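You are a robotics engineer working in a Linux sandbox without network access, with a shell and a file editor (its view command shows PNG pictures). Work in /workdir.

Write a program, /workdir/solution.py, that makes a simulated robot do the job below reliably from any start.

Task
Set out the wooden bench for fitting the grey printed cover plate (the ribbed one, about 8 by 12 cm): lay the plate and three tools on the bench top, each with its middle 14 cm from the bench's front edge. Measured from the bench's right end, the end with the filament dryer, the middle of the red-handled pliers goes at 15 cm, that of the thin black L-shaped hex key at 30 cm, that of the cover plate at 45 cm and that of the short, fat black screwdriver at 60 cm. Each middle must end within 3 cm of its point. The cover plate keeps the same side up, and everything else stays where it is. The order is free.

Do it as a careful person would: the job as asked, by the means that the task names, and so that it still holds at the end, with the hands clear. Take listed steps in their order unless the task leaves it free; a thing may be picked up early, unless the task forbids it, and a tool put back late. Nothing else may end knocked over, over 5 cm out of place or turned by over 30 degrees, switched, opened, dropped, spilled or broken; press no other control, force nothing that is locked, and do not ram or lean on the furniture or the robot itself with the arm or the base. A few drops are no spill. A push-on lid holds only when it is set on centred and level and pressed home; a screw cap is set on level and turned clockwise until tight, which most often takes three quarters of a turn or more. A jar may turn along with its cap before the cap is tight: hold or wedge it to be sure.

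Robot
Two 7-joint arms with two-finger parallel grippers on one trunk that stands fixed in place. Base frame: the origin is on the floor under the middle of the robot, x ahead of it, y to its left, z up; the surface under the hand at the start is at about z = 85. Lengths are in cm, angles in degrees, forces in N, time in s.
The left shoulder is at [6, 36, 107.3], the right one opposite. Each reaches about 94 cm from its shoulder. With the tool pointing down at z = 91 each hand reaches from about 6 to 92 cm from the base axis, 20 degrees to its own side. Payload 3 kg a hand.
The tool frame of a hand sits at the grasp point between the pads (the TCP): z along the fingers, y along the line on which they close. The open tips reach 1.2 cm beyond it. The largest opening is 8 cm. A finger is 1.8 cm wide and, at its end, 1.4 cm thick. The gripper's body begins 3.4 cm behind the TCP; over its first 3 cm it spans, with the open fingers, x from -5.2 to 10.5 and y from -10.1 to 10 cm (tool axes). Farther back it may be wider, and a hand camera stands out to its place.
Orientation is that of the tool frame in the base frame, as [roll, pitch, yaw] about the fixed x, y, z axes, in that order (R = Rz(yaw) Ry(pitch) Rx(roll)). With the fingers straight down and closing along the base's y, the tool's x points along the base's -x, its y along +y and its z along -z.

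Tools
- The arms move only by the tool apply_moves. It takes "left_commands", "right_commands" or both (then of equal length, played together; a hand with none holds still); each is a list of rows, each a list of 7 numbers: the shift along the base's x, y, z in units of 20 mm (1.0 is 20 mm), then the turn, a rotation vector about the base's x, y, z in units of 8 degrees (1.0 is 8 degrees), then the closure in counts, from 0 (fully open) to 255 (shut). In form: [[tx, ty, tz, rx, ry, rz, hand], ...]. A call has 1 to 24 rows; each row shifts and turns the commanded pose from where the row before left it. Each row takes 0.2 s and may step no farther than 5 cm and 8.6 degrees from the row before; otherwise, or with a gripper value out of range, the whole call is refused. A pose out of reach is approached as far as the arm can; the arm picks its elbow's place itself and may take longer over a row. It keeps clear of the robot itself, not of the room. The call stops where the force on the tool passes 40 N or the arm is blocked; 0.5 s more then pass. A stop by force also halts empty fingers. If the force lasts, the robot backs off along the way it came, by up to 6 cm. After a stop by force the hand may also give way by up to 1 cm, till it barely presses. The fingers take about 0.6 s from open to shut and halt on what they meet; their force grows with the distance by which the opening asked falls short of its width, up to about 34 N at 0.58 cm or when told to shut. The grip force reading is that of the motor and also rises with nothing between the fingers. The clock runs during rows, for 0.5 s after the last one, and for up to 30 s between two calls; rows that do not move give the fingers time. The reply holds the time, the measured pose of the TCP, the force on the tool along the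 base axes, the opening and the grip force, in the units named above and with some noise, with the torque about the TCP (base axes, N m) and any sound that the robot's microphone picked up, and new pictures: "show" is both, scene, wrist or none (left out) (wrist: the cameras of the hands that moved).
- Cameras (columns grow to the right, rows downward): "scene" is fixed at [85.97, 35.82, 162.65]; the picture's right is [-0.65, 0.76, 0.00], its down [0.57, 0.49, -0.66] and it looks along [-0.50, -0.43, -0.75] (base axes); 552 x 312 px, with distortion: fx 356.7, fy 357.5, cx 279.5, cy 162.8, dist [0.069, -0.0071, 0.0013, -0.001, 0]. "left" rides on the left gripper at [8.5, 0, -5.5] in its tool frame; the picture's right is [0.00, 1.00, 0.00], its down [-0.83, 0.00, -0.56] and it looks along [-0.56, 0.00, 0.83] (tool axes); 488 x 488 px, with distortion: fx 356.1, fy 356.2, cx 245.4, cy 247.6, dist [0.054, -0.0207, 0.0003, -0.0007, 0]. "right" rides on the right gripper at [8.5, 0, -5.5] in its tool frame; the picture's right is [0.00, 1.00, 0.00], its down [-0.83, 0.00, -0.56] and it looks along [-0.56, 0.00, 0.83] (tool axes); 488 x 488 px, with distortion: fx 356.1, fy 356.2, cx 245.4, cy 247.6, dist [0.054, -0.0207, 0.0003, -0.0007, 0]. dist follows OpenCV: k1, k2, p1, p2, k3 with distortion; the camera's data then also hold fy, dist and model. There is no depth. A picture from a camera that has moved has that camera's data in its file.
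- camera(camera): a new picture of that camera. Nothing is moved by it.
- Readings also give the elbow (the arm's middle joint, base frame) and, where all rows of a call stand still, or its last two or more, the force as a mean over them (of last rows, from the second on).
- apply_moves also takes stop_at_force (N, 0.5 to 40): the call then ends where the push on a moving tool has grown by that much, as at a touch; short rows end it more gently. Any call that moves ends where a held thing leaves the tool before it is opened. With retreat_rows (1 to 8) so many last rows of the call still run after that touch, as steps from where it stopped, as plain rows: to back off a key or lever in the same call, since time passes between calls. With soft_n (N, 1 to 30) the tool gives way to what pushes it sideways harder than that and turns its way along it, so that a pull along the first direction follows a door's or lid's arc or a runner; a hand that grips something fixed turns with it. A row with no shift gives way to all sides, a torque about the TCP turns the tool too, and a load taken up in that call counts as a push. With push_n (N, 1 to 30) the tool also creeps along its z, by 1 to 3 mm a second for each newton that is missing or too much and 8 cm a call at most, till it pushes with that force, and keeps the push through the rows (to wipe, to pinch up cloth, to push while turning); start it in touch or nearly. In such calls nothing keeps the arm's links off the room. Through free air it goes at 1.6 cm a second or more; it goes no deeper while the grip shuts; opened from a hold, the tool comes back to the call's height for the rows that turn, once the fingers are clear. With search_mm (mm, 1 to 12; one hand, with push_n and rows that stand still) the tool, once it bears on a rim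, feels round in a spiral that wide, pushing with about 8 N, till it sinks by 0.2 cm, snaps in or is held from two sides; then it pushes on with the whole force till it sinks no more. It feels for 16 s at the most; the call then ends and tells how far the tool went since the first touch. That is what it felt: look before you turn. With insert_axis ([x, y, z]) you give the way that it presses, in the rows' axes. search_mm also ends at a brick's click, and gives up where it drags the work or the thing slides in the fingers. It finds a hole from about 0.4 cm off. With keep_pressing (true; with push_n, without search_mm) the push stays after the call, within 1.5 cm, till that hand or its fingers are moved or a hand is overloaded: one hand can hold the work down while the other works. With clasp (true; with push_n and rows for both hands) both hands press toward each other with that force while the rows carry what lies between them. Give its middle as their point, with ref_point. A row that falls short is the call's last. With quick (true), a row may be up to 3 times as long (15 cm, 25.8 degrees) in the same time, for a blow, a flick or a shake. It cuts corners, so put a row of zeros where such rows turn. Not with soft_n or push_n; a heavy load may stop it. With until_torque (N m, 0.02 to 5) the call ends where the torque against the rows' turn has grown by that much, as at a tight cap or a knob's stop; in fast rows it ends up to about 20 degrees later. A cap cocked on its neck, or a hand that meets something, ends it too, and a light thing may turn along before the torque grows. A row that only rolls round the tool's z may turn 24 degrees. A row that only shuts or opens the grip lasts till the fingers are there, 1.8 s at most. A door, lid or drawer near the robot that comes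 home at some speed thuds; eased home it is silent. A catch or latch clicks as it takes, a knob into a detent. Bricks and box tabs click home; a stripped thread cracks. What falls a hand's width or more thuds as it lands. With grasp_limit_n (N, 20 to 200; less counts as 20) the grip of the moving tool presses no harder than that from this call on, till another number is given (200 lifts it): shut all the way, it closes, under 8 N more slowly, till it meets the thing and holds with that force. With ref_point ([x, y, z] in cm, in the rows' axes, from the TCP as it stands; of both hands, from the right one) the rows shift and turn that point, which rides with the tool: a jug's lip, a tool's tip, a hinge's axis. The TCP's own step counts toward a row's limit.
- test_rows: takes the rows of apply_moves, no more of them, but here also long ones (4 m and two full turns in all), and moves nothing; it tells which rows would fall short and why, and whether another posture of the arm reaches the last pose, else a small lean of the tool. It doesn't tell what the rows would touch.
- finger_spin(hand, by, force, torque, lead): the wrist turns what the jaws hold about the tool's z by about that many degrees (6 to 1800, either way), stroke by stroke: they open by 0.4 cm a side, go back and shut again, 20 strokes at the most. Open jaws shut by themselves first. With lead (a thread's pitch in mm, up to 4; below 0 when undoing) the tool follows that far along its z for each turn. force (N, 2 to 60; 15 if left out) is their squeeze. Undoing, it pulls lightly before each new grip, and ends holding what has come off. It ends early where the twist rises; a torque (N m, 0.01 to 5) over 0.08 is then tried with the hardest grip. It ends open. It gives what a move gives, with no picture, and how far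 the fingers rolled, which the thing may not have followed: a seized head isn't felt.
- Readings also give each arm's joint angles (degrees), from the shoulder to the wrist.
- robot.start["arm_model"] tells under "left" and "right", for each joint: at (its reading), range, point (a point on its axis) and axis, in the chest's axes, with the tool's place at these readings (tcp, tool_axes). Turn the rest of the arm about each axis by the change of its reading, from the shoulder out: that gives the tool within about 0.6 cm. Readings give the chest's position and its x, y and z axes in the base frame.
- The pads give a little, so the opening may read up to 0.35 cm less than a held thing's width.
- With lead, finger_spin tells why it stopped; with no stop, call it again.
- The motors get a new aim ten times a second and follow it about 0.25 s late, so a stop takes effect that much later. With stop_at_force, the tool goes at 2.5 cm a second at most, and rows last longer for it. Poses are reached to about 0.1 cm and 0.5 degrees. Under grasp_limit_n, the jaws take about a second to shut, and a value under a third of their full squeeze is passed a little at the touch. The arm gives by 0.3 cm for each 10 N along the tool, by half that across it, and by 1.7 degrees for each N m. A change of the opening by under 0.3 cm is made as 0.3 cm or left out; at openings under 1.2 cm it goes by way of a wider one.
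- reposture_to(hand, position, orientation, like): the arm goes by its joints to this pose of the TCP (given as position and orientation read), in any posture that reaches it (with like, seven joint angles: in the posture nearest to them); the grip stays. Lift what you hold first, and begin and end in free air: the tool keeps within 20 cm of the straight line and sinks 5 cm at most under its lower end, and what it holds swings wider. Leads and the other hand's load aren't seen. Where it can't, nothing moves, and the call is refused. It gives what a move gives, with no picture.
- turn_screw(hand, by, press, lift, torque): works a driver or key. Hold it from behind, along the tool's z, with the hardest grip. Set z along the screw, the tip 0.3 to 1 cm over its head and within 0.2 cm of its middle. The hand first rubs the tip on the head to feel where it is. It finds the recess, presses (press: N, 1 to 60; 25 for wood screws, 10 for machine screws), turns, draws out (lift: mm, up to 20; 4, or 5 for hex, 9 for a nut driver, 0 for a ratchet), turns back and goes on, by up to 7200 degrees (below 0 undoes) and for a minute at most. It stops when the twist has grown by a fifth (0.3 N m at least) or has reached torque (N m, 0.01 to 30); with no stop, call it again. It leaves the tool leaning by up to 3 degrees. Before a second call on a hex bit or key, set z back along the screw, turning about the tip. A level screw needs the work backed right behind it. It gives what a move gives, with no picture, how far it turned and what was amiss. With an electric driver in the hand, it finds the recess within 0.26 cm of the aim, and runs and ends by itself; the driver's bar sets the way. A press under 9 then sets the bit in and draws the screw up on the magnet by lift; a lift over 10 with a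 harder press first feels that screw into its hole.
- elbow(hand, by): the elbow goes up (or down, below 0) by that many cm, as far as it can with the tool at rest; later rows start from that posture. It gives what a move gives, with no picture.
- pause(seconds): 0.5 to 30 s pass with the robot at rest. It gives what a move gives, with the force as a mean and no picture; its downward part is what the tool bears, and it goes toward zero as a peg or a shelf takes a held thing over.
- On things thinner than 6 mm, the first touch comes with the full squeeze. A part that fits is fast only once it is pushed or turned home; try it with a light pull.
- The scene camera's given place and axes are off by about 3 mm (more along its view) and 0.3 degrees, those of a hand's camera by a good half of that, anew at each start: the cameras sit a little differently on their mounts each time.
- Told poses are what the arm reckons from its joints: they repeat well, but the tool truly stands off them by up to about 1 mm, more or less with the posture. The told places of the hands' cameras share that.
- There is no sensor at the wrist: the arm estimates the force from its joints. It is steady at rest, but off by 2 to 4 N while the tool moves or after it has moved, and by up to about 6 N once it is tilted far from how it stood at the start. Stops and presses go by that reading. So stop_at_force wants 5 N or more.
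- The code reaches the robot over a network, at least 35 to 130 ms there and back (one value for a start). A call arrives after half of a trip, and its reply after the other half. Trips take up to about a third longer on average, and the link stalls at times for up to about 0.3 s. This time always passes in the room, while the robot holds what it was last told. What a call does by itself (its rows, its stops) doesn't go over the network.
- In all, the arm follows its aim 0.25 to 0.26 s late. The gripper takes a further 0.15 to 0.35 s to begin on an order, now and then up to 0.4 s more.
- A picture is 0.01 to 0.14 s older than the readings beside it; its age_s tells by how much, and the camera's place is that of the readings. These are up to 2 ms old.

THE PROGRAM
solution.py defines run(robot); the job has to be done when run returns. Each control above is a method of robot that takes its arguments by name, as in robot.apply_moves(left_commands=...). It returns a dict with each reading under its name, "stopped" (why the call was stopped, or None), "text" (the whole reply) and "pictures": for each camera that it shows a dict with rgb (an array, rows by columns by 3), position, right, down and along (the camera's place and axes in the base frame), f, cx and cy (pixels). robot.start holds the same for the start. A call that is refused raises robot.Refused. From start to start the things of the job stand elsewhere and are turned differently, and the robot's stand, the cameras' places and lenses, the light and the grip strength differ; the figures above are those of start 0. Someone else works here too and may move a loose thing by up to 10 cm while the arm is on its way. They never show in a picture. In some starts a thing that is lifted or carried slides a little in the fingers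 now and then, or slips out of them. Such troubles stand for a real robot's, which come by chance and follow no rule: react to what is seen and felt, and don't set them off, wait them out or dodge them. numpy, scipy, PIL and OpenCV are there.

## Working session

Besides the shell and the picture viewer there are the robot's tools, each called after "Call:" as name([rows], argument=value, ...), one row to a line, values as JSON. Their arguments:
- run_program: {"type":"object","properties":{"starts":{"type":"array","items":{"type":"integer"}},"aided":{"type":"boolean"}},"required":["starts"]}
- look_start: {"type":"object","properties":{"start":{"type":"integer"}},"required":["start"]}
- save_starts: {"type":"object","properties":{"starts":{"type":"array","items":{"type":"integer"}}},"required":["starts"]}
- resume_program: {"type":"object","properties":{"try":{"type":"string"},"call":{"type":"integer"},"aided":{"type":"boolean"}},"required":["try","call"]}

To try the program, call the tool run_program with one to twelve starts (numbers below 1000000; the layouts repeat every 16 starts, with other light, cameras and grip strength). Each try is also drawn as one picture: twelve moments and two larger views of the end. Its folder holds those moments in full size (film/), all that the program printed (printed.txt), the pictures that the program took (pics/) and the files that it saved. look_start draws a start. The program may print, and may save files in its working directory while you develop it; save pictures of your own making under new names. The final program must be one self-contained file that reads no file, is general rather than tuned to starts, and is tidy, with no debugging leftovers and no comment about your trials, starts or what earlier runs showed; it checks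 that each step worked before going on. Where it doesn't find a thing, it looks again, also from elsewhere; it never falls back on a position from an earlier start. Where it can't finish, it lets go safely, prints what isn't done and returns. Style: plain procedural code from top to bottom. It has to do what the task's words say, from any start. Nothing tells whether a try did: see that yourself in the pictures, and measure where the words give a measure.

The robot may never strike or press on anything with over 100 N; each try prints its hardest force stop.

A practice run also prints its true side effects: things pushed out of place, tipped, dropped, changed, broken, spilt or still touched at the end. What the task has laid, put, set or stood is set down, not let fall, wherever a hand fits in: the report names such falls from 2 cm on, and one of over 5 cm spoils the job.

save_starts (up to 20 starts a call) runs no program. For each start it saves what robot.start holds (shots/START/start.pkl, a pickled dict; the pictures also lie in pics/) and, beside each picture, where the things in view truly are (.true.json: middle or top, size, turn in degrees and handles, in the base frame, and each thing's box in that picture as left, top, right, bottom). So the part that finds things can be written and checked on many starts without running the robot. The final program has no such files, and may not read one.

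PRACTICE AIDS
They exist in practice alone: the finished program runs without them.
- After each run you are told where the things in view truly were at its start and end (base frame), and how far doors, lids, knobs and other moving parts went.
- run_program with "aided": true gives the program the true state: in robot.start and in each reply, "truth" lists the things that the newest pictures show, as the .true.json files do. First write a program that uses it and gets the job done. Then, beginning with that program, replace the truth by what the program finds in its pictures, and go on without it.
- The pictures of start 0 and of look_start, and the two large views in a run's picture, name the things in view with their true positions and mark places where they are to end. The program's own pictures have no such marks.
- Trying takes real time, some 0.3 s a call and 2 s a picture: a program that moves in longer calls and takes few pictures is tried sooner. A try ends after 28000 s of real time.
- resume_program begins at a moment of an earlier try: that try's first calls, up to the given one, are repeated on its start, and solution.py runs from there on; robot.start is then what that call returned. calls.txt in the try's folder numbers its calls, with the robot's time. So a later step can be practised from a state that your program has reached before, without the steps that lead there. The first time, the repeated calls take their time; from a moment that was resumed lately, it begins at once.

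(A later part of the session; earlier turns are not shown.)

Call:
run_program(starts=[0,1,2,3,5,7,12,13], aided=true)

```text
start 0: the program ran to its end; ended at 188 s after 121 calls; force stops 0; side effects: none; picture: runs/026_start0/film.png
truly, at the start (base frame, cm): pliers middle [60.1, -18.7, 85.8], turned -82.0 degrees; finishing bench top top [58.0, 46.0, 85.0], turned -90.0 degrees; grey printed cover plate middle [58.3, -3.2, 86.0], turned 0.0 degrees; stubby screwdriver middle [53.5, 23.7, 86.6], turned -90.0 degrees; hex key middle [38.2, 28.8, 85.2], turned 0.0 degrees; brass insert of the green block middle [61.5, 25.0, 86.6], slid to 0.0 (shut 0.0, open 0.6); green printed block middle [61.5, 25.0, 85.7], turned -90.0 degrees; brass insert of the white block middle [62.0, 33.0, 86.6], slid to 0.0 (shut 0.0, open 0.6); brass insert of the grey block middle [62.5, 17.0, 86.6], slid to 0.0 (shut 0.0, open 0.6); white printed block middle [62.0, 33.0, 85.7], turned -90.0 degrees; grey printed block middle [62.5, 17.0, 85.7], turned -90.0 degrees; insert press handle middle [82.2, 27.4, 104.9], slid to -0.0 (shut 0.0, open 6.0); heater lead middle [81.9, 19.5, 106.5]; support scrap middle [59.5, 47.3, 86.0], turned -97.0 degrees; yellow scrap tray middle [62.5, 46.5, 87.0], turned 0.0 degrees; sanding block middle [64.0, 6.0, 86.5], turned -5.0 degrees
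truly, at the end (base frame, cm): pliers middle [43.2, -28.6, 85.8], turned -104.0 degrees; finishing bench top top [58.0, 46.0, 85.0], turned -90.0 degrees; grey printed cover plate middle [43.7, 0.9, 86.0], turned 3.0 degrees; stubby screwdriver middle [43.8, 15.8, 86.6], turned -90.0 degrees; hex key middle [43.7, -14.2, 85.2], turned 0.0 degrees; brass insert of the green block middle [61.5, 25.0, 86.6], slid to 0.0 (shut 0.0, open 0.6); heater lead middle [81.9, 19.5, 106.5]; green printed block middle [61.5, 25.0, 85.7], turned -90.0 degrees; insert press handle middle [82.2, 27.4, 104.9], slid to -0.0 (shut 0.0, open 6.0); brass insert of the grey block middle [62.5, 17.0, 86.6], slid to 0.0 (shut 0.0, open 0.6); brass insert of the white block middle [62.0, 33.0, 86.6], slid to 0.0 (shut 0.0, open 0.6); grey printed block middle [62.5, 17.0, 85.7], turned -90.0 degrees; dryer dial middle [69.4, -20.0, 88.7], turned to -35.0 degrees (shut -35.0, open 35.0); white printed block middle [62.0, 33.0, 85.7], turned -90.0 degrees; orange desiccant cartridge middle [62.0, -36.0, 86.5], turned -30.0 degrees; dryer start key middle [69.6, -35.0, 88.8], slid to -0.0 (shut 0.0, open 0.3)
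truly, parts that move: brass insert of the green block slides from 0 (shut) to 6 (open) mm: 0 at the start, 0 to 0 on the way, 0 at the end; brass insert of the white block slides from 0 (shut) to 6 (open) mm: 0 at the start, 0 to 0 on the way, 0 at the end; brass insert of the grey block slides from 0 (shut) to 6 (open) mm: 0 at the start, 0 to 0 on the way, 0 at the end; insert press handle slides from 0 (shut) to 60 (open) mm: -0 at the start, -0 to -0 on the way, -0 at the end; dryer dial turns from -35 (shut) to 35 (open) degrees: -35 at the start, -35 to -35 on the way, -35 at the end; dryer start key slides from 0 (shut) to 3 (open) mm: -0 at the start, -0 to -0 on the way, -0 at the end; dryer lid turns from 0 (shut) to 100 (open) degrees: -0 at the start, -0 to -0 on the way, -0 at the end; insert press switch turns from -35 (shut) to 35 (open) degrees: -35 at the start, -35 to -35 on the way, -35 at the end
Done: pliers, last seen 0.1 cm from the goal.
Done: hex key, last seen 0.2 cm from the goal.
Done: screwdriver, last seen 0.3 cm from the goal.
Done: cover plate, last seen 0.3 cm from the goal.

start 1: the program ran to its end; ended at 199 s after 123 calls; force stops 0; side effects: none; picture: runs/026_start1/film.png
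truly, at the start (base frame, cm): pliers middle [74.4, -25.0, 85.8], turned -82.0 degrees; finishing bench top top [73.0, 41.0, 85.0], turned -90.0 degrees; grey printed cover plate middle [80.9, -9.2, 86.0], turned 0.0 degrees; stubby screwdriver middle [66.0, 19.1, 86.6], turned -90.0 degrees; hex key middle [62.2, 33.7, 85.2], turned 0.0 degrees; orange desiccant cartridge middle [77.0, -41.0, 86.5], turned -30.0 degrees; dryer start key middle [84.6, -40.0, 88.8], slid to -0.0 (shut 0.0, open 0.3); dryer dial middle [84.4, -25.0, 88.7], turned to -35.0 degrees (shut -35.0, open 35.0); brass insert of the green block middle [76.5, 20.0, 86.6], slid to 0.0 (shut 0.0, open 0.6); green printed block middle [76.5, 20.0, 85.7], turned -90.0 degrees; brass insert of the grey block middle [77.5, 12.0, 86.6], slid to 0.0 (shut 0.0, open 0.6); brass insert of the white block middle [77.0, 28.0, 86.6], slid to 0.0 (shut 0.0, open 0.6); grey printed block middle [77.5, 12.0, 85.7], turned -90.0 degrees; white printed block middle [77.0, 28.0, 85.7], turned -90.0 degrees; sanding block middle [79.0, 1.0, 86.5], turned -5.0 degrees; support scrap middle [74.5, 42.3, 86.0], turned -97.0 degrees
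truly, at the end (base frame, cm): pliers middle [58.1, -33.8, 85.8], turned -95.0 degrees; finishing bench top top [73.0, 41.0, 85.0], turned -90.0 degrees; grey printed cover plate middle [58.8, -3.9, 86.0], turned 0.0 degrees; stubby screwdriver middle [58.8, 11.0, 86.6], turned -91.0 degrees; hex key middle [58.8, -19.0, 85.2], turned 0.0 degrees; brass insert of the green block middle [76.5, 20.0, 86.6], slid to 0.0 (shut 0.0, open 0.6); heater lead middle [96.9, 14.5, 106.5]; green printed block middle [76.5, 20.0, 85.7], turned -90.0 degrees; insert press handle middle [97.2, 22.4, 104.9], slid to -0.0 (shut 0.0, open 6.0); brass insert of the grey block middle [77.5, 12.0, 86.6], slid to 0.0 (shut 0.0, open 0.6); brass insert of the white block middle [77.0, 28.0, 86.6], slid to 0.0 (shut 0.0, open 0.6); grey printed block middle [77.5, 12.0, 85.7], turned -90.0 degrees; dryer dial middle [84.4, -25.0, 88.7], turned to -35.0 degrees (shut -35.0, open 35.0); white printed block middle [77.0, 28.0, 85.7], turned -90.0 degrees; orange desiccant cartridge middle [77.0, -41.0, 86.5], turned -30.0 degrees; dryer start key middle [84.6, -40.0, 88.8], slid to -0.0 (shut 0.0, open 0.3)
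truly, parts that move: dryer start key slides from 0 (shut) to 3 (open) mm: -0 at the start, -0 to -0 on the way, -0 at the end; dryer dial turns from -35 (shut) to 35 (open) degrees: -35 at the start, -35 to -35 on the way, -35 at the end; brass insert of the green block slides from 0 (shut) to 6 (open) mm: 0 at the start, 0 to 0 on the way, 0 at the end; brass insert of the grey block slides from 0 (shut) to 6 (open) mm: 0 at the start, 0 to 0 on the way, 0 at the end; brass insert of the white block slides from 0 (shut) to 6 (open) mm: 0 at the start, 0 to 0 on the way, 0 at the end; dryer lid turns from 0 (shut) to 100 (open) degrees: -0 at the start, -0 to -0 on the way, -0 at the end; insert press handle slides from 0 (shut) to 60 (open) mm: -0 at the start, -0 to -0 on the way, -0 at the end; insert press switch turns from -35 (shut) to 35 (open) degrees: -35 at the start, -35 to -35 on the way, -35 at the end
Done: pliers, last seen 0.1 cm from the goal.
Done: hex key, last seen 0.1 cm from the goal.
Done: screwdriver, last seen 0.1 cm from the goal.
Done: cover plate, last seen 0.2 cm from the goal.

start 2: the program ran to its end; ended at 486 s after 287 calls; force stops 0; side effects: none; picture: runs/026_start2/film.png
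truly, at the start (base frame, cm): pliers middle [76.8, -20.2, 85.8], turned -82.0 degrees; finishing bench top top [73.0, 46.0, 85.0], turned -90.0 degrees; grey printed cover plate middle [71.3, -3.8, 86.0], turned 0.0 degrees; stubby screwdriver middle [69.1, 10.9, 86.6], turned -90.0 degrees; hex key middle [53.1, 28.0, 85.2], turned 0.0 degrees; orange desiccant cartridge middle [77.0, -36.0, 86.5], turned -30.0 degrees; dryer dial middle [84.4, -20.0, 88.7], turned to -35.0 degrees (shut -35.0, open 35.0); dryer start key middle [84.6, -35.0, 88.8], slid to -0.0 (shut 0.0, open 0.3); brass insert of the green block middle [76.5, 25.0, 86.6], slid to 0.0 (shut 0.0, open 0.6); green printed block middle [76.5, 25.0, 85.7], turned -90.0 degrees; brass insert of the grey block middle [77.5, 17.0, 86.6], slid to 0.0 (shut 0.0, open 0.6); grey printed block middle [77.5, 17.0, 85.7], turned -90.0 degrees; brass insert of the white block middle [77.0, 33.0, 86.6], slid to 0.0 (shut 0.0, open 0.6); white printed block middle [77.0, 33.0, 85.7], turned -90.0 degrees; sanding block middle [79.0, 6.0, 86.5], turned -5.0 degrees; dryer lid middle [100.6, -27.1, 98.2], turned to -0.0 degrees (shut 0.0, open 100.0)
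truly, at the end (base frame, cm): pliers middle [79.9, -18.6, 85.8], turned -62.0 degrees; finishing bench top top [73.0, 46.0, 85.0], turned -90.0 degrees; grey printed cover plate middle [59.0, 0.9, 86.0], turned 0.0 degrees; stubby screwdriver middle [59.0, 15.7, 86.6], turned -90.0 degrees; hex key middle [58.8, -14.4, 85.2], turned 9.0 degrees; heater lead middle [96.9, 19.5, 106.5]; brass insert of the green block middle [76.5, 25.0, 86.6], slid to 0.0 (shut 0.0, open 0.6); green printed block middle [76.5, 25.0, 85.7], turned -90.0 degrees; brass insert of the grey block middle [77.5, 17.0, 86.6], slid to 0.0 (shut 0.0, open 0.6); insert press handle middle [97.2, 27.4, 104.9], slid to -0.0 (shut 0.0, open 6.0); brass insert of the white block middle [77.0, 33.0, 86.6], slid to 0.0 (shut 0.0, open 0.6); grey printed block middle [77.5, 17.0, 85.7], turned -90.0 degrees; dryer dial middle [84.4, -20.1, 88.7], turned to -35.0 degrees (shut -35.0, open 35.0); white printed block middle [77.0, 33.0, 85.7], turned -90.0 degrees; orange desiccant cartridge middle [77.0, -36.0, 86.5], turned -30.0 degrees; dryer start key middle [84.6, -35.1, 88.8], slid to -0.0 (shut 0.0, open 0.3)
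truly, parts that move: dryer dial turns from -35 (shut) to 35 (open) degrees: -35 at the start, -35 to -35 on the way, -35 at the end; dryer start key slides from 0 (shut) to 3 (open) mm: -0 at the start, -0 to -0 on the way, -0 at the end; brass insert of the green block slides from 0 (shut) to 6 (open) mm: 0 at the start, 0 to 0 on the way, 0 at the end; brass insert of the grey block slides from 0 (shut) to 6 (open) mm: 0 at the start, 0 to 0 on the way, 0 at the end; brass insert of the white block slides from 0 (shut) to 6 (open) mm: 0 at the start, 0 to 0 on the way, 0 at the end; dryer lid turns from 0 (shut) to 100 (open) degrees: -0 at the start, -0 to -0 on the way, -0 at the end; insert press handle slides from 0 (shut) to 60 (open) mm: -0 at the start, -0 to -0 on the way, -0 at the end; insert press switch turns from -35 (shut) to 35 (open) degrees: -35 at the start, -35 to -35 on the way, -35 at the end
No longer in the same place: hex key.
Attempt 1 at the hex key: the approach was broken off.
Not done: pliers, last seen 24.2 cm from the goal.
Done: hex key, last seen 0.3 cm from the goal.
Done: screwdriver, last seen 0.1 cm from the goal.
Done: cover plate, last seen 0.1 cm from the goal.

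start 3: the program ran to its end; ended at 236 s after 148 calls; force stops 0; side effects: none; picture: runs/026_start3/film.png
truly, at the start (base frame, cm): pliers middle [83.9, -25.6, 85.8], turned -82.0 degrees; finishing bench top top [78.0, 41.0, 85.0], turned -90.0 degrees; grey printed cover plate middle [85.8, -9.1, 86.0], turned 0.0 degrees; stubby screwdriver middle [75.1, 17.9, 86.6], turned -90.0 degrees; hex key middle [72.2, 32.9, 85.2], turned 0.0 degrees; brass insert of the green block middle [81.5, 20.0, 86.6], slid to 0.0 (shut 0.0, open 0.6); brass insert of the white block middle [82.0, 28.0, 86.6], slid to 0.0 (shut 0.0, open 0.6); green printed block middle [81.5, 20.0, 85.7], turned -90.0 degrees; white printed block middle [82.0, 28.0, 85.7], turned -90.0 degrees; support scrap middle [79.5, 42.3, 86.0], turned -97.0 degrees; brass insert of the grey block middle [82.5, 12.0, 86.6], slid to 0.0 (shut 0.0, open 0.6); grey printed block middle [82.5, 12.0, 85.7], turned -90.0 degrees; yellow scrap tray middle [82.5, 41.5, 87.0], turned 0.0 degrees; support scrap middle [82.5, 41.5, 86.0], turned -88.0 degrees; orange desiccant cartridge middle [82.0, -41.0, 86.5], turned -30.0 degrees; support scrap middle [85.5, 40.7, 86.0], turned -79.0 degrees
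truly, at the end (base frame, cm): pliers middle [63.5, -34.2, 85.8], turned -111.0 degrees; finishing bench top top [78.0, 41.0, 85.0], turned -90.0 degrees; grey printed cover plate middle [64.1, -4.1, 86.0], turned 0.0 degrees; stubby screwdriver middle [64.4, 10.3, 86.6], turned -89.0 degrees; hex key middle [64.1, -19.2, 85.2], turned -1.0 degrees; heater lead middle [101.9, 14.5, 106.5]; brass insert of the green block middle [81.5, 20.0, 86.6], slid to 0.0 (shut 0.0, open 0.6); insert press handle middle [102.2, 22.5, 104.9], slid to -0.0 (shut 0.0, open 6.0); green printed block middle [81.5, 20.0, 85.7], turned -90.0 degrees; brass insert of the grey block middle [82.5, 12.0, 86.6], slid to 0.0 (shut 0.0, open 0.6); brass insert of the white block middle [82.0, 28.0, 86.6], slid to 0.0 (shut 0.0, open 0.6); grey printed block middle [82.5, 12.0, 85.7], turned -90.0 degrees; dryer dial middle [89.4, -25.0, 88.7], turned to -35.0 degrees (shut -35.0, open 35.0); white printed block middle [82.0, 28.0, 85.7], turned -90.0 degrees; orange desiccant cartridge middle [82.0, -41.0, 86.5], turned -30.0 degrees; dryer start key middle [89.6, -40.0, 88.8], slid to -0.0 (shut 0.0, open 0.3)
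truly, parts that move: brass insert of the green block slides from 0 (shut) to 6 (open) mm: 0 at the start, 0 to 0 on the way, 0 at the end; brass insert of the white block slides from 0 (shut) to 6 (open) mm: 0 at the start, 0 to 0 on the way, 0 at the end; brass insert of the grey block slides from 0 (shut) to 6 (open) mm: 0 at the start, 0 to 0 on the way, 0 at the end; dryer dial turns from -35 (shut) to 35 (open) degrees: -35 at the start, -35 to -35 on the way, -35 at the end; dryer start key slides from 0 (shut) to 3 (open) mm: -0 at the start, -0 to -0 on the way, -0 at the end; dryer lid turns from 0 (shut) to 100 (open) degrees: -0 at the start, -0 to -0 on the way, -0 at the end; insert press handle slides from 0 (shut) to 60 (open) mm: -0 at the start, -0 to -0 on the way, -0 at the end; insert press switch turns from -35 (shut) to 35 (open) degrees: -35 at the start, -35 to -35 on the way, -35 at the end
Attempt 1 at the pliers: slipped out of the fingers.
Done: pliers, last seen 0.5 cm from the goal.
Done: hex key, last seen 0.1 cm from the goal.
Done: screwdriver, last seen 0.9 cm from the goal.
Done: cover plate, last seen 0.1 cm from the goal.

start 5: the program ran to its end; ended at 261 s after 157 calls; force stops 0; side effects: none; picture: runs/026_start5/film.png
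truly, at the start (base frame, cm): pliers middle [79.5, -21.3, 85.8], turned -82.0 degrees; finishing bench top top [73.0, 46.0, 85.0], turned -90.0 degrees; grey printed cover plate middle [71.7, -3.2, 86.0], turned 0.0 degrees; stubby screwdriver middle [70.0, 22.3, 86.6], turned -90.0 degrees; hex key middle [55.0, 29.2, 85.2], turned 0.0 degrees; brass insert of the green block middle [76.5, 25.0, 86.6], slid to 0.0 (shut 0.0, open 0.6); green printed block middle [76.5, 25.0, 85.7], turned -90.0 degrees; orange desiccant cartridge middle [77.0, -36.0, 86.5], turned -30.0 degrees; brass insert of the white block middle [77.0, 33.0, 86.6], slid to 0.0 (shut 0.0, open 0.6); brass insert of the grey block middle [77.5, 17.0, 86.6], slid to 0.0 (shut 0.0, open 0.6); white printed block middle [77.0, 33.0, 85.7], turned -90.0 degrees; grey printed block middle [77.5, 17.0, 85.7], turned -90.0 degrees; dryer dial middle [84.4, -20.0, 88.7], turned to -35.0 degrees (shut -35.0, open 35.0); dryer start key middle [84.6, -35.0, 88.8], slid to -0.0 (shut 0.0, open 0.3); support scrap middle [74.5, 47.3, 86.0], turned -97.0 degrees; sanding block middle [79.0, 6.0, 86.5], turned -5.0 degrees
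truly, at the end (base frame, cm): pliers middle [58.3, -29.1, 85.8], turned -92.0 degrees; finishing bench top top [73.0, 46.0, 85.0], turned -90.0 degrees; grey printed cover plate middle [59.1, 0.9, 86.0], turned 0.0 degrees; stubby screwdriver middle [59.3, 15.7, 86.6], turned -89.0 degrees; hex key middle [59.4, -14.2, 85.2], turned 1.0 degrees; heater lead middle [96.9, 19.5, 106.5]; brass insert of the green block middle [76.5, 25.0, 86.6], slid to 0.0 (shut 0.0, open 0.6); insert press handle middle [97.2, 27.4, 104.9], slid to -0.0 (shut 0.0, open 6.0); green printed block middle [76.5, 25.0, 85.7], turned -90.0 degrees; brass insert of the grey block middle [77.5, 17.0, 86.6], slid to 0.0 (shut 0.0, open 0.6); brass insert of the white block middle [77.0, 33.0, 86.6], slid to 0.0 (shut 0.0, open 0.6); grey printed block middle [77.5, 17.0, 85.7], turned -90.0 degrees; dryer dial middle [84.4, -20.0, 88.7], turned to -35.0 degrees (shut -35.0, open 35.0); white printed block middle [77.0, 33.0, 85.7], turned -90.0 degrees; orange desiccant cartridge middle [77.0, -36.0, 86.5], turned -30.0 degrees; dryer start key middle [84.6, -35.0, 88.8], slid to -0.0 (shut 0.0, open 0.3)
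truly, parts that move: brass insert of the green block slides from 0 (shut) to 6 (open) mm: 0 at the start, 0 to 0 on the way, 0 at the end; brass insert of the white block slides from 0 (shut) to 6 (open) mm: 0 at the start, 0 to 0 on the way, 0 at the end; brass insert of the grey block slides from 0 (shut) to 6 (open) mm: 0 at the start, 0 to 0 on the way, 0 at the end; dryer dial turns from -35 (shut) to 35 (open) degrees: -35 at the start, -35 to -35 on the way, -35 at the end; dryer start key slides from 0 (shut) to 3 (open) mm: -0 at the start, -0 to -0 on the way, -0 at the end; dryer lid turns from 0 (shut) to 100 (open) degrees: -0 at the start, -0 to -0 on the way, -0 at the end; insert press handle slides from 0 (shut) to 60 (open) mm: -0 at the start, -0 to -0 on the way, -0 at the end; insert press switch turns from -35 (shut) to 35 (open) degrees: -35 at the start, -35 to -35 on the way, -35 at the end
Done: pliers, last seen 0.3 cm from the goal.
Done: hex key, last seen 0.4 cm from the goal.
Done: screwdriver, last seen 0.3 cm from the goal.
Done: cover plate, last seen 0.3 cm from the goal.

start 7: the program ran to its end; ended at 279 s after 170 calls; force stops 0; side effects: none; picture: runs/026_start7/film.png
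truly, at the start (base frame, cm): pliers middle [79.3, -31.3, 85.8], turned -82.0 degrees; finishing bench top top [73.0, 36.0, 85.0], turned -90.0 degrees; grey printed cover plate middle [71.7, -15.4, 86.0], turned 0.0 degrees; stubby screwdriver middle [67.8, 13.6, 86.6], turned -90.0 degrees; hex key middle [58.0, 22.8, 85.2], turned 0.0 degrees; brass insert of the green block middle [76.5, 15.0, 86.6], slid to 0.0 (shut 0.0, open 0.6); brass insert of the grey block middle [77.5, 7.0, 86.6], slid to 0.0 (shut 0.0, open 0.6); green printed block middle [76.5, 15.0, 85.7], turned -90.0 degrees; grey printed block middle [77.5, 7.0, 85.7], turned -90.0 degrees; brass insert of the white block middle [77.0, 23.0, 86.6], slid to 0.0 (shut 0.0, open 0.6); white printed block middle [77.0, 23.0, 85.7], turned -90.0 degrees; sanding block middle [79.0, -4.0, 86.5], turned -5.0 degrees; heater lead middle [96.9, 9.5, 106.5]; insert press handle middle [97.2, 17.5, 104.9], slid to -0.0 (shut 0.0, open 6.0); orange desiccant cartridge middle [77.0, -46.0, 86.5], turned -30.0 degrees; insert press switch middle [90.2, 6.8, 87.3], turned to -35.0 degrees (shut -35.0, open 35.0)
truly, at the end (base frame, cm): pliers middle [57.8, -38.9, 85.8], turned -82.0 degrees; finishing bench top top [73.0, 36.0, 85.0], turned -90.0 degrees; grey printed cover plate middle [58.8, -9.1, 86.0], turned 0.0 degrees; stubby screwdriver middle [58.8, 5.9, 86.6], turned -90.0 degrees; hex key middle [58.5, -24.3, 85.2], turned -1.0 degrees; brass insert of the green block middle [76.5, 15.0, 86.6], slid to 0.0 (shut 0.0, open 0.6); heater lead middle [96.9, 9.5, 106.5]; green printed block middle [76.5, 15.0, 85.7], turned -90.0 degrees; brass insert of the grey block middle [77.5, 7.0, 86.6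], slid to 0.0 (shut 0.0, open 0.6); insert press handle middle [97.2, 17.5, 104.9], slid to -0.0 (shut 0.0, open 6.0); brass insert of the white block middle [77.0, 23.0, 86.6], slid to 0.0 (shut 0.0, open 0.6); grey printed block middle [77.5, 7.0, 85.7], turned -90.0 degrees; dryer dial middle [84.4, -30.0, 88.7], turned to -35.0 degrees (shut -35.0, open 35.0); white printed block middle [77.0, 23.0, 85.7], turned -90.0 degrees; orange desiccant cartridge middle [77.0, -46.0, 86.5], turned -30.0 degrees; dryer start key middle [84.6, -45.0, 88.8], slid to -0.0 (shut 0.0, open 0.3)
truly, parts that move: brass insert of the green block slides from 0 (shut) to 6 (open) mm: 0 at the start, 0 to 0 on the way, 0 at the end; brass insert of the grey block slides from 0 (shut) to 6 (open) mm: 0 at the start, 0 to 0 on the way, 0 at the end; brass insert of the white block slides from 0 (shut) to 6 (open) mm: 0 at the start, 0 to 0 on the way, 0 at the end; insert press handle slides from 0 (shut) to 60 (open) mm: -0 at the start, -0 to -0 on the way, -0 at the end; insert press switch turns from -35 (shut) to 35 (open) degrees: -35 at the start, -35 to -35 on the way, -35 at the end; dryer dial turns from -35 (shut) to 35 (open) degrees: -35 at the start, -35 to -35 on the way, -35 at the end; dryer start key slides from 0 (shut) to 3 (open) mm: -0 at the start, -0 to -0 on the way, -0 at the end; dryer lid turns from 0 (shut) to 100 (open) degrees: -0 at the start, -0 to -0 on the way, -0 at the end
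Done: pliers, last seen 0.3 cm from the goal.
Done: hex key, last seen 0.3 cm from the goal.
Done: screwdriver, last seen 0.3 cm from the goal.
Done: cover plate, last seen 0.3 cm from the goal.

start 12: the program ran to its end; ended at 211 s after 127 calls; force stops 0; side effects: none; picture: runs/026_start12/film.png
truly, at the start (base frame, cm): pliers middle [78.6, -24.1, 85.8], turned -82.0 degrees; grey printed cover plate middle [85.8, -8.2, 86.0], turned 0.0 degrees; stubby screwdriver middle [75.9, 17.7, 86.6], turned -90.0 degrees; hex key middle [58.9, 29.5, 85.2], turned 0.0 degrees; brass insert of the green block middle [81.5, 20.0, 86.6], slid to 0.0 (shut 0.0, open 0.6); green printed block middle [81.5, 20.0, 85.7], turned -90.0 degrees; orange desiccant cartridge middle [82.0, -41.0, 86.5], turned -30.0 degrees; brass insert of the white block middle [82.0, 28.0, 86.6], slid to 0.0 (shut 0.0, open 0.6); white printed block middle [82.0, 28.0, 85.7], turned -90.0 degrees; brass insert of the grey block middle [82.5, 12.0, 86.6], slid to 0.0 (shut 0.0, open 0.6); grey printed block middle [82.5, 12.0, 85.7], turned -90.0 degrees; dryer dial middle [89.4, -25.0, 88.7], turned to -35.0 degrees (shut -35.0, open 35.0); dryer start key middle [89.6, -40.0, 88.8], slid to -0.0 (shut 0.0, open 0.3); yellow scrap tray middle [82.5, 41.5, 87.0], turned 0.0 degrees; sanding block middle [84.0, 1.0, 86.5], turned -5.0 degrees
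truly, at the end (base frame, cm): pliers middle [63.4, -34.8, 85.8], turned -16.0 degrees; finishing bench top top [78.0, 41.0, 85.0], turned -90.0 degrees; grey printed cover plate middle [64.0, -4.0, 86.0], turned 0.0 degrees; stubby screwdriver middle [64.1, 11.1, 86.6], turned -91.0 degrees; hex key middle [63.6, -19.2, 85.2], turned -1.0 degrees; heater lead middle [101.9, 14.5, 106.5]; brass insert of the green block middle [81.5, 20.0, 86.6], slid to 0.0 (shut 0.0, open 0.6); green printed block middle [81.5, 20.0, 85.7], turned -90.0 degrees; insert press handle middle [102.2, 22.5, 104.9], slid to -0.0 (shut 0.0, open 6.0); brass insert of the grey block middle [82.5, 12.0, 86.6], slid to 0.0 (shut 0.0, open 0.6); brass insert of the white block middle [82.0, 28.0, 86.6], slid to 0.0 (shut 0.0, open 0.6); grey printed block middle [82.5, 12.0, 85.7], turned -90.0 degrees; dryer dial middle [89.5, -25.0, 88.7], turned to -35.0 degrees (shut -35.0, open 35.0); white printed block middle [82.0, 28.0, 85.7], turned -90.0 degrees; orange desiccant cartridge middle [82.0, -41.0, 86.5], turned -30.0 degrees; dryer start key middle [89.6, -40.0, 88.8], slid to -0.0 (shut 0.0, open 0.3)
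truly, parts that move: brass insert of the green block slides from 0 (shut) to 6 (open) mm: 0 at the start, 0 to 0 on the way, 0 at the end; brass insert of the white block slides from 0 (shut) to 6 (open) mm: 0 at the start, 0 to 0 on the way, 0 at the end; brass insert of the grey block slides from 0 (shut) to 6 (open) mm: 0 at the start, 0 to 0 on the way, 0 at the end; dryer dial turns from -35 (shut) to 35 (open) degrees: -35 at the start, -35 to -35 on the way, -35 at the end; dryer start key slides from 0 (shut) to 3 (open) mm: -0 at the start, -0 to -0 on the way, -0 at the end; dryer lid turns from 0 (shut) to 100 (open) degrees: -0 at the start, -0 to -0 on the way, -0 at the end; insert press handle slides from 0 (shut) to 60 (open) mm: -0 at the start, -0 to -0 on the way, -0 at the end; insert press switch turns from -35 (shut) to 35 (open) degrees: -35 at the start, -35 to -35 on the way, -35 at the end
Done: pliers, last seen 0.4 cm from the goal.
Done: hex key, last seen 0.3 cm from the goal.
Done: screwdriver, last seen 0.3 cm from the goal.
Done: cover plate, last seen 0.4 cm from the goal.

start 13: the program ran to its end; ended at 298 s after 187 calls; force stops 0; side effects: none; picture: runs/026_start13/film.png
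truly, at the start (base frame, cm): pliers middle [76.8, -30.2, 85.8], turned -82.0 degrees; finishing bench top top [73.0, 36.0, 85.0], turned -90.0 degrees; grey printed cover plate middle [72.9, -15.7, 86.0], turned 0.0 degrees; stubby screwdriver middle [66.0, 10.7, 86.6], turned -90.0 degrees; hex key middle [63.3, 26.5, 85.2], turned 0.0 degrees; dryer dial middle [84.4, -30.0, 88.7], turned to -35.0 degrees (shut -35.0, open 35.0); orange desiccant cartridge middle [77.0, -46.0, 86.5], turned -30.0 degrees; brass insert of the green block middle [76.5, 15.0, 86.6], slid to 0.0 (shut 0.0, open 0.6); green printed block middle [76.5, 15.0, 85.7], turned -90.0 degrees; dryer start key middle [84.6, -45.0, 88.8], slid to -0.0 (shut 0.0, open 0.3); brass insert of the white block middle [77.0, 23.0, 86.6], slid to 0.0 (shut 0.0, open 0.6); brass insert of the grey block middle [77.5, 7.0, 86.6], slid to 0.0 (shut 0.0, open 0.6); white printed block middle [77.0, 23.0, 85.7], turned -90.0 degrees; grey printed block middle [77.5, 7.0, 85.7], turned -90.0 degrees; sanding block middle [79.0, -4.0, 86.5], turned -5.0 degrees; support scrap middle [74.5, 37.3, 86.0], turned -97.0 degrees
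truly, at the end (base frame, cm): pliers middle [58.0, -39.4, 85.8], turned -70.0 degrees; finishing bench top top [73.0, 36.0, 85.0], turned -90.0 degrees; grey printed cover plate middle [58.8, -9.0, 86.0], turned 0.0 degrees; stubby screwdriver middle [58.9, 5.7, 86.6], turned -88.0 degrees; hex key middle [59.0, -24.2, 85.2], turned -2.0 degrees; brass insert of the green block middle [76.5, 15.0, 86.6], slid to 0.0 (shut 0.0, open 0.6); heater lead middle [96.9, 9.5, 106.5]; green printed block middle [76.5, 15.0, 85.7], turned -90.0 degrees; insert press handle middle [97.2, 17.4, 104.9], slid to -0.0 (shut 0.0, open 6.0); brass insert of the grey block middle [77.5, 7.0, 86.6], slid to 0.0 (shut 0.0, open 0.6); brass insert of the white block middle [77.0, 23.0, 86.6], slid to 0.0 (shut 0.0, open 0.6); grey printed block middle [77.5, 7.0, 85.7], turned -90.0 degrees; dryer dial middle [84.4, -30.1, 88.7], turned to -35.0 degrees (shut -35.0, open 35.0); white printed block middle [77.0, 23.0, 85.7], turned -90.0 degrees; orange desiccant cartridge middle [77.0, -46.0, 86.5], turned -30.0 degrees; dryer start key middle [84.6, -45.1, 88.8], slid to -0.0 (shut 0.0, open 0.3)
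truly, parts that move: dryer dial turns from -35 (shut) to 35 (open) degrees: -35 at the start, -35 to -35 on the way, -35 at the end; brass insert of the green block slides from 0 (shut) to 6 (open) mm: 0 at the start, 0 to 0 on the way, 0 at the end; dryer start key slides from 0 (shut) to 3 (open) mm: -0 at the start, -0 to -0 on the way, -0 at the end; brass insert of the white block slides from 0 (shut) to 6 (open) mm: 0 at the start, 0 to 0 on the way, 0 at the end; brass insert of the grey block slides from 0 (shut) to 6 (open) mm: 0 at the start, 0 to 0 on the way, 0 at the end; dryer lid turns from 0 (shut) to 100 (open) degrees: -0 at the start, -0 to -0 on the way, -0 at the end; insert press handle slides from 0 (shut) to 60 (open) mm: -0 at the start, -0 to -0 on the way, -0 at the end; insert press switch turns from -35 (shut) to 35 (open) degrees: -35 at the start, -35 to -35 on the way, -35 at the end
Attempt 2 at the hex key: slipped out of the fingers.
Done: pliers, last seen 0.5 cm from the goal.
Done: hex key, last seen 0.3 cm from the goal.
Done: screwdriver, last seen 0.5 cm from the goal.
Done: cover plate, last seen 0.4 cm from the goal.
```

```bash
cd /workdir; for s in 2 13 7 5 12; do echo "#### $s"; sed -n '/prelude/,$p' runs/026_start$s/log.txt | grep -E 'prelude|h2. pliers|best_hook|best_press.*pliers|best_grip.*pliers|work_on.*pliers' | grep -v 'None $' | cut -c1-130 | head -42; done
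```

```text
#### 2
######## prelude ['head'] done at t18.3
  [match] #6 h26 pliers [35.68, 25.78, 299.88, 0.21] fit 0.90 shown 1.00
  [best_press] right pliers press 3 on the pliers spot [0.7, -1.69, 2.96] yaw -300 lean 15 open 0.3
  [work_on] ==== right pliers: None
  [match] #11 h26 pliers [35.6, 25.82, 299.7, 0.23] fit 0.91 shown 1.00
  [best_press] right pliers press 3 on the pliers spot [0.7, -1.69, 2.96] yaw -300 lean 15 open 0.3
  [work_on] ==== right pliers: None
  [match] #16 h26 pliers [35.63, 25.78, 299.9, 0.36] fit 0.91 shown 1.00
  [best_press] right pliers press 3 on the pliers spot [0.71, -1.69, 2.96] yaw -300 lean 15 open 0.3
  [work_on] ==== right pliers: None
  [match] #21 h26 pliers [35.63, 25.78, 299.39, 0.58] fit 0.91 shown 1.00
  [best_press] right pliers press 3 on the pliers spot [0.71, -1.7, 2.96] yaw -299 lean 15 open 0.3
  [work_on] ==== right pliers: None
  [match] #26 h26 pliers [35.66, 25.76, 299.06, 0.25] fit 0.91 shown 1.00
  [best_press] right pliers press 3 on the pliers spot [0.7, -1.69, 2.96] yaw -299 lean 15 open 0.3
  [work_on] ==== right pliers: None
  [match] #52 h26 pliers [35.72, 25.77, 299.3, 0.06] fit 0.91 shown 1.00
  [best_press] right pliers press 3 on the pliers spot [0.7, -1.68, 2.96] yaw -299 lean 15 open 0.3
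  [work_on] ==== right pliers: None
  [match] #57 h26 pliers [35.67, 25.77, 299.17, 0.04] fit 0.91 shown 1.00
  [best_press] right pliers press 3 on the pliers spot [0.7, -1.68, 2.96] yaw -299 lean 15 open 0.3
  [work_on] ==== right pliers: None
  [match] #62 h26 pliers [35.68, 25.73, 299.36, 0.17] fit 0.91 shown 1.00
  [best_press] right pliers press 3 on the pliers spot [0.7, -1.69, 2.96] yaw -299 lean 15 open 0.3
  [work_on] ==== right pliers: None
  [match] #67 h26 pliers [35.67, 25.82, 299.0, 0.24] fit 0.91 shown 1.00
  [best_press] right pliers press 3 on the pliers spot [0.7, -1.69, 2.96] yaw -299 lean 15 open 0.3
  [work_on] ==== right pliers: None
  [match] #72 h26 pliers [35.66, 25.83, 298.76, 0.22] fit 0.90 shown 1.00
  [best_press] right pliers press 3 on the pliers spot [0.7, -1.69, 2.96] yaw -299 lean 15 open 0.3
  [work_on] ==== right pliers: None
#### 13
######## prelude ['both'] done at t18.1
  [match] #6 h26 pliers [35.58, 19.88, 298.56, -0.35] fit 0.90 shown 1.00
  [best_press] right pliers press 1 on the pliers spot [4.6, 0.0, 2.6] yaw -299 lean 22 open 0.3
  [work_on] ==== right pliers: None
  [match] #11 h26 pliers [31.09, 19.97, 292.68, 0.86] fit 0.98 shown 1.00
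  [best_hook] right wide hook spot [0.25, 3.15, 1.8] yaw 81 lean 20 open 8.0 clear 4.09 room 2.0
  [work_on] ==== right pliers: None
  [match] #16 h26 pliers [24.31, 21.48, 291.24, -0.21] fit 0.97 shown 1.00
  [best_grip] right pliers handles spot [0.6, 0.0, 1.4] yaw -180 lean 0 open 7.2 clear 9.15 room 3.5
  [work_on] ==== right pliers: None
#### 7
######## prelude ['head'] done at t16.4
  [match] #10 h26 pliers [37.25, 24.57, 289.35, 0.49] fit 0.83 shown 1.00
  [best_press] right pliers press 1 on the pliers spot [4.6, 0.0, 2.6] yaw -289 lean 22 open 0.3
  [work_on] ==== right pliers: None
  [match] #15 h26 pliers [33.41, 24.55, 277.96, 0.59] fit 0.98 shown 1.00
  [best_hook] right wide hook spot [0.21, 2.94, 1.8] yaw 81 lean 28 open 8.0 clear 3.80 room 1.9
  [work_on] ==== right pliers: None
  [match] #20 h26 pliers [24.73, 24.36, 279.41, 0.24] fit 0.99 shown 1.00
  [best_grip] right pliers handles spot [0.6, 0.0, 1.4] yaw -180 lean 0 open 7.2 clear 9.75 room 3.8
  [work_on] ==== right pliers: None
#### 5
######## prelude ['both', 'head'] done at t29.8
  [match] #11 h26 pliers [37.59, 23.77, 282.05, 0.09] fit 0.74 shown 1.00
  [best_press] right pliers press 2 on the pliers spot [4.6, 0.0, 2.6] yaw -282 lean 28 open 0.3
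  [work_on] ==== right pliers: None
  [match] #16 h26 pliers [33.9, 23.7, 269.14, 0.02] fit 0.99 shown 1.00
  [best_hook] right wide hook spot [0.2, 2.91, 1.8] yaw 81 lean 28 open 8.0 clear 2.15 room 0.8
  [work_on] ==== right pliers: None
  [match] #21 h26 pliers [24.13, 23.75, 270.72, 0.34] fit 0.99 shown 1.00
  [best_grip] right pliers handles spot [0.6, 0.0, 1.4] yaw -180 lean 0 open 7.2 clear 10.50 room 4.0
  [work_on] ==== right pliers: None
#### 12
######## prelude ['head'] done at t19.1
  [match] #6 h26 pliers [32.03, 25.11, 344.24, 0.82] fit 0.94 shown 1.00
  [best_grip] right pliers handles spot [0.6, 0.0, 1.4] yaw -360 lean 0 open 7.3 clear 6.95 room 1.0
  [work_on] ==== right pliers: None
```

```bash
cd /workdir; sed -n '/prelude/,$p' runs/026_start2/log.txt | grep -v truth | head -22 | cut -c1-200; ls runs/026_start2/pics/*.png | head -16 | xargs -n1 basename | tr '\n' ' '; head -40 runs/026_start2/calls.txt | tr '\n' ';'; python - <<'E'
import cv2,glob,numpy as np
fs=sorted(f for f in glob.glob('/workdir/runs/026_start2/pics/*.png') if '/000_' not in f)
ims=[cv2.imread(fs[i]) for i in (6,8)]
cv2.imwrite('/workdir/viz/o.png',np.hstack(ims))
E
```

```text
######## prelude ['head'] done at t18.3
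  [match] #5 h45 cover plate [26.49, 40.21, -0.6, 0.0] fit 0.92 shown 0.75
  [survey] t25.0 n2 {'pliers': [35.71, 25.79, 299.84, 0.11], 'cover plate': [26.39, 40.42, 1.22, 0.0], 'hex key': [8.39, 72.33, 0.01, 0.0], 'screwdriver': [24.33, 55.18, 268.71, 0.0]}
  [match] #6 h26 pliers [35.68, 25.78, 299.88, 0.21] fit 0.90 shown 1.00
  [best_grip] right pliers None 
  [best_hook] right None 
  [best_route] [[-5, 0]] overlap 0.00
  [best_press] right pliers press 3 on the pliers spot [0.7, -1.69, 2.96] yaw -300 lean 15 open 0.3
  [best_route] [[-5.0, 0.0]] overlap 0.00
  [match] #7 h14 pliers [35.66, 25.7, 300.63, 0.05] fit 0.89 shown 1.00
  [match] #8 h10 pliers [35.79, 25.67, 301.28, 0.41] fit 0.89 shown 0.90
  [shift] t41.7 right by [-0.0, 0.09, -1.39] -> [34.57, 24.31, 3.62] gap 0.41 F [-0.8, -0.5, 0.1] 
  [shift] t44.8 right by [-0.01, -0.07, -1.46] -> [34.55, 24.31, 2.94] gap 0.41 F [-0.4, -0.4, -0.2] stopped in row 13 (right hand): the force on the tool changed by as much as was asked; the
  [shift] t45.6 right by [0.0, 0.0, -0.25] -> [34.56, 24.32, 2.93] gap 0.41 F [0.0, 0.0, 4.5] 
  [shift] t48.2 right by [-4.98, 0.08, 0.0] -> [29.59, 24.34, 2.68] gap 0.41 F [2.9, 0.6, -3.3] 
  [work_on] ==== right pliers: None
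  [match] #10 h45 cover plate [26.52, 40.13, -0.25, 0.0] fit 0.91 shown 0.75
  [survey] t59.0 n2 {'pliers': [35.71, 25.75, 300.27, 0.24], 'cover plate': [26.37, 40.37, -0.07, 0.0], 'hex key': [8.4, 72.31, 0.45, 0.0], 'screwdriver': [24.35, 55.08, 269.07, 0.0]}
  [match] #11 h26 pliers [35.6, 25.82, 299.7, 0.23] fit 0.91 shown 1.00
  [best_grip] right pliers None 
  [best_hook] right None 
  [best_route] [[-5, 0]] overlap 0.00
000_left.png 000_right.png 000_scene.png 002_right.png 004_right.png 005_right.png 007_right.png 019_right.png 022_left.png 026_right.png 030_right.png 032_right.png 044_right.png 047_left.png 051_right.png 054_right.png 1 1.4 s apply_moves;2 1.5 s camera;3 3.0 s apply_moves;4 3.1 s camera;5 3.3 s camera;6 5.0 s apply_moves;7 5.1 s camera;8 7.7 s apply_moves;9 8.9 s apply_moves;10 10.5 s apply_moves;11 13.9 s apply_moves;12 14.7 s apply_moves;13 16.5 s apply_moves;14 18.3 s apply_moves;15 20.6 s apply_moves;16 20.7 s camera;17 25.0 s apply_moves;18 25.1 s camera;19 30.4 s apply_moves;20 32.4 s apply_moves;21 32.5 s camera;22 35.4 s apply_moves;23 36.6 s apply_moves;24 36.7 s camera;25 38.1 s apply_moves;26 38.3 s camera;27 40.2 s apply_moves;28 41.7 s apply_moves;29 44.8 s apply_moves;30 45.6 s apply_moves;31 48.2 s apply_moves;32 50.0 s apply_moves;33 51.7 s apply_moves;34 53.8 s apply_moves;35 53.9 s camera;36 59.0 s apply_moves;37 59.1 s camera;38 63.6 s apply_moves;39 65.5 s apply_moves;40 65.6 s camera;
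```

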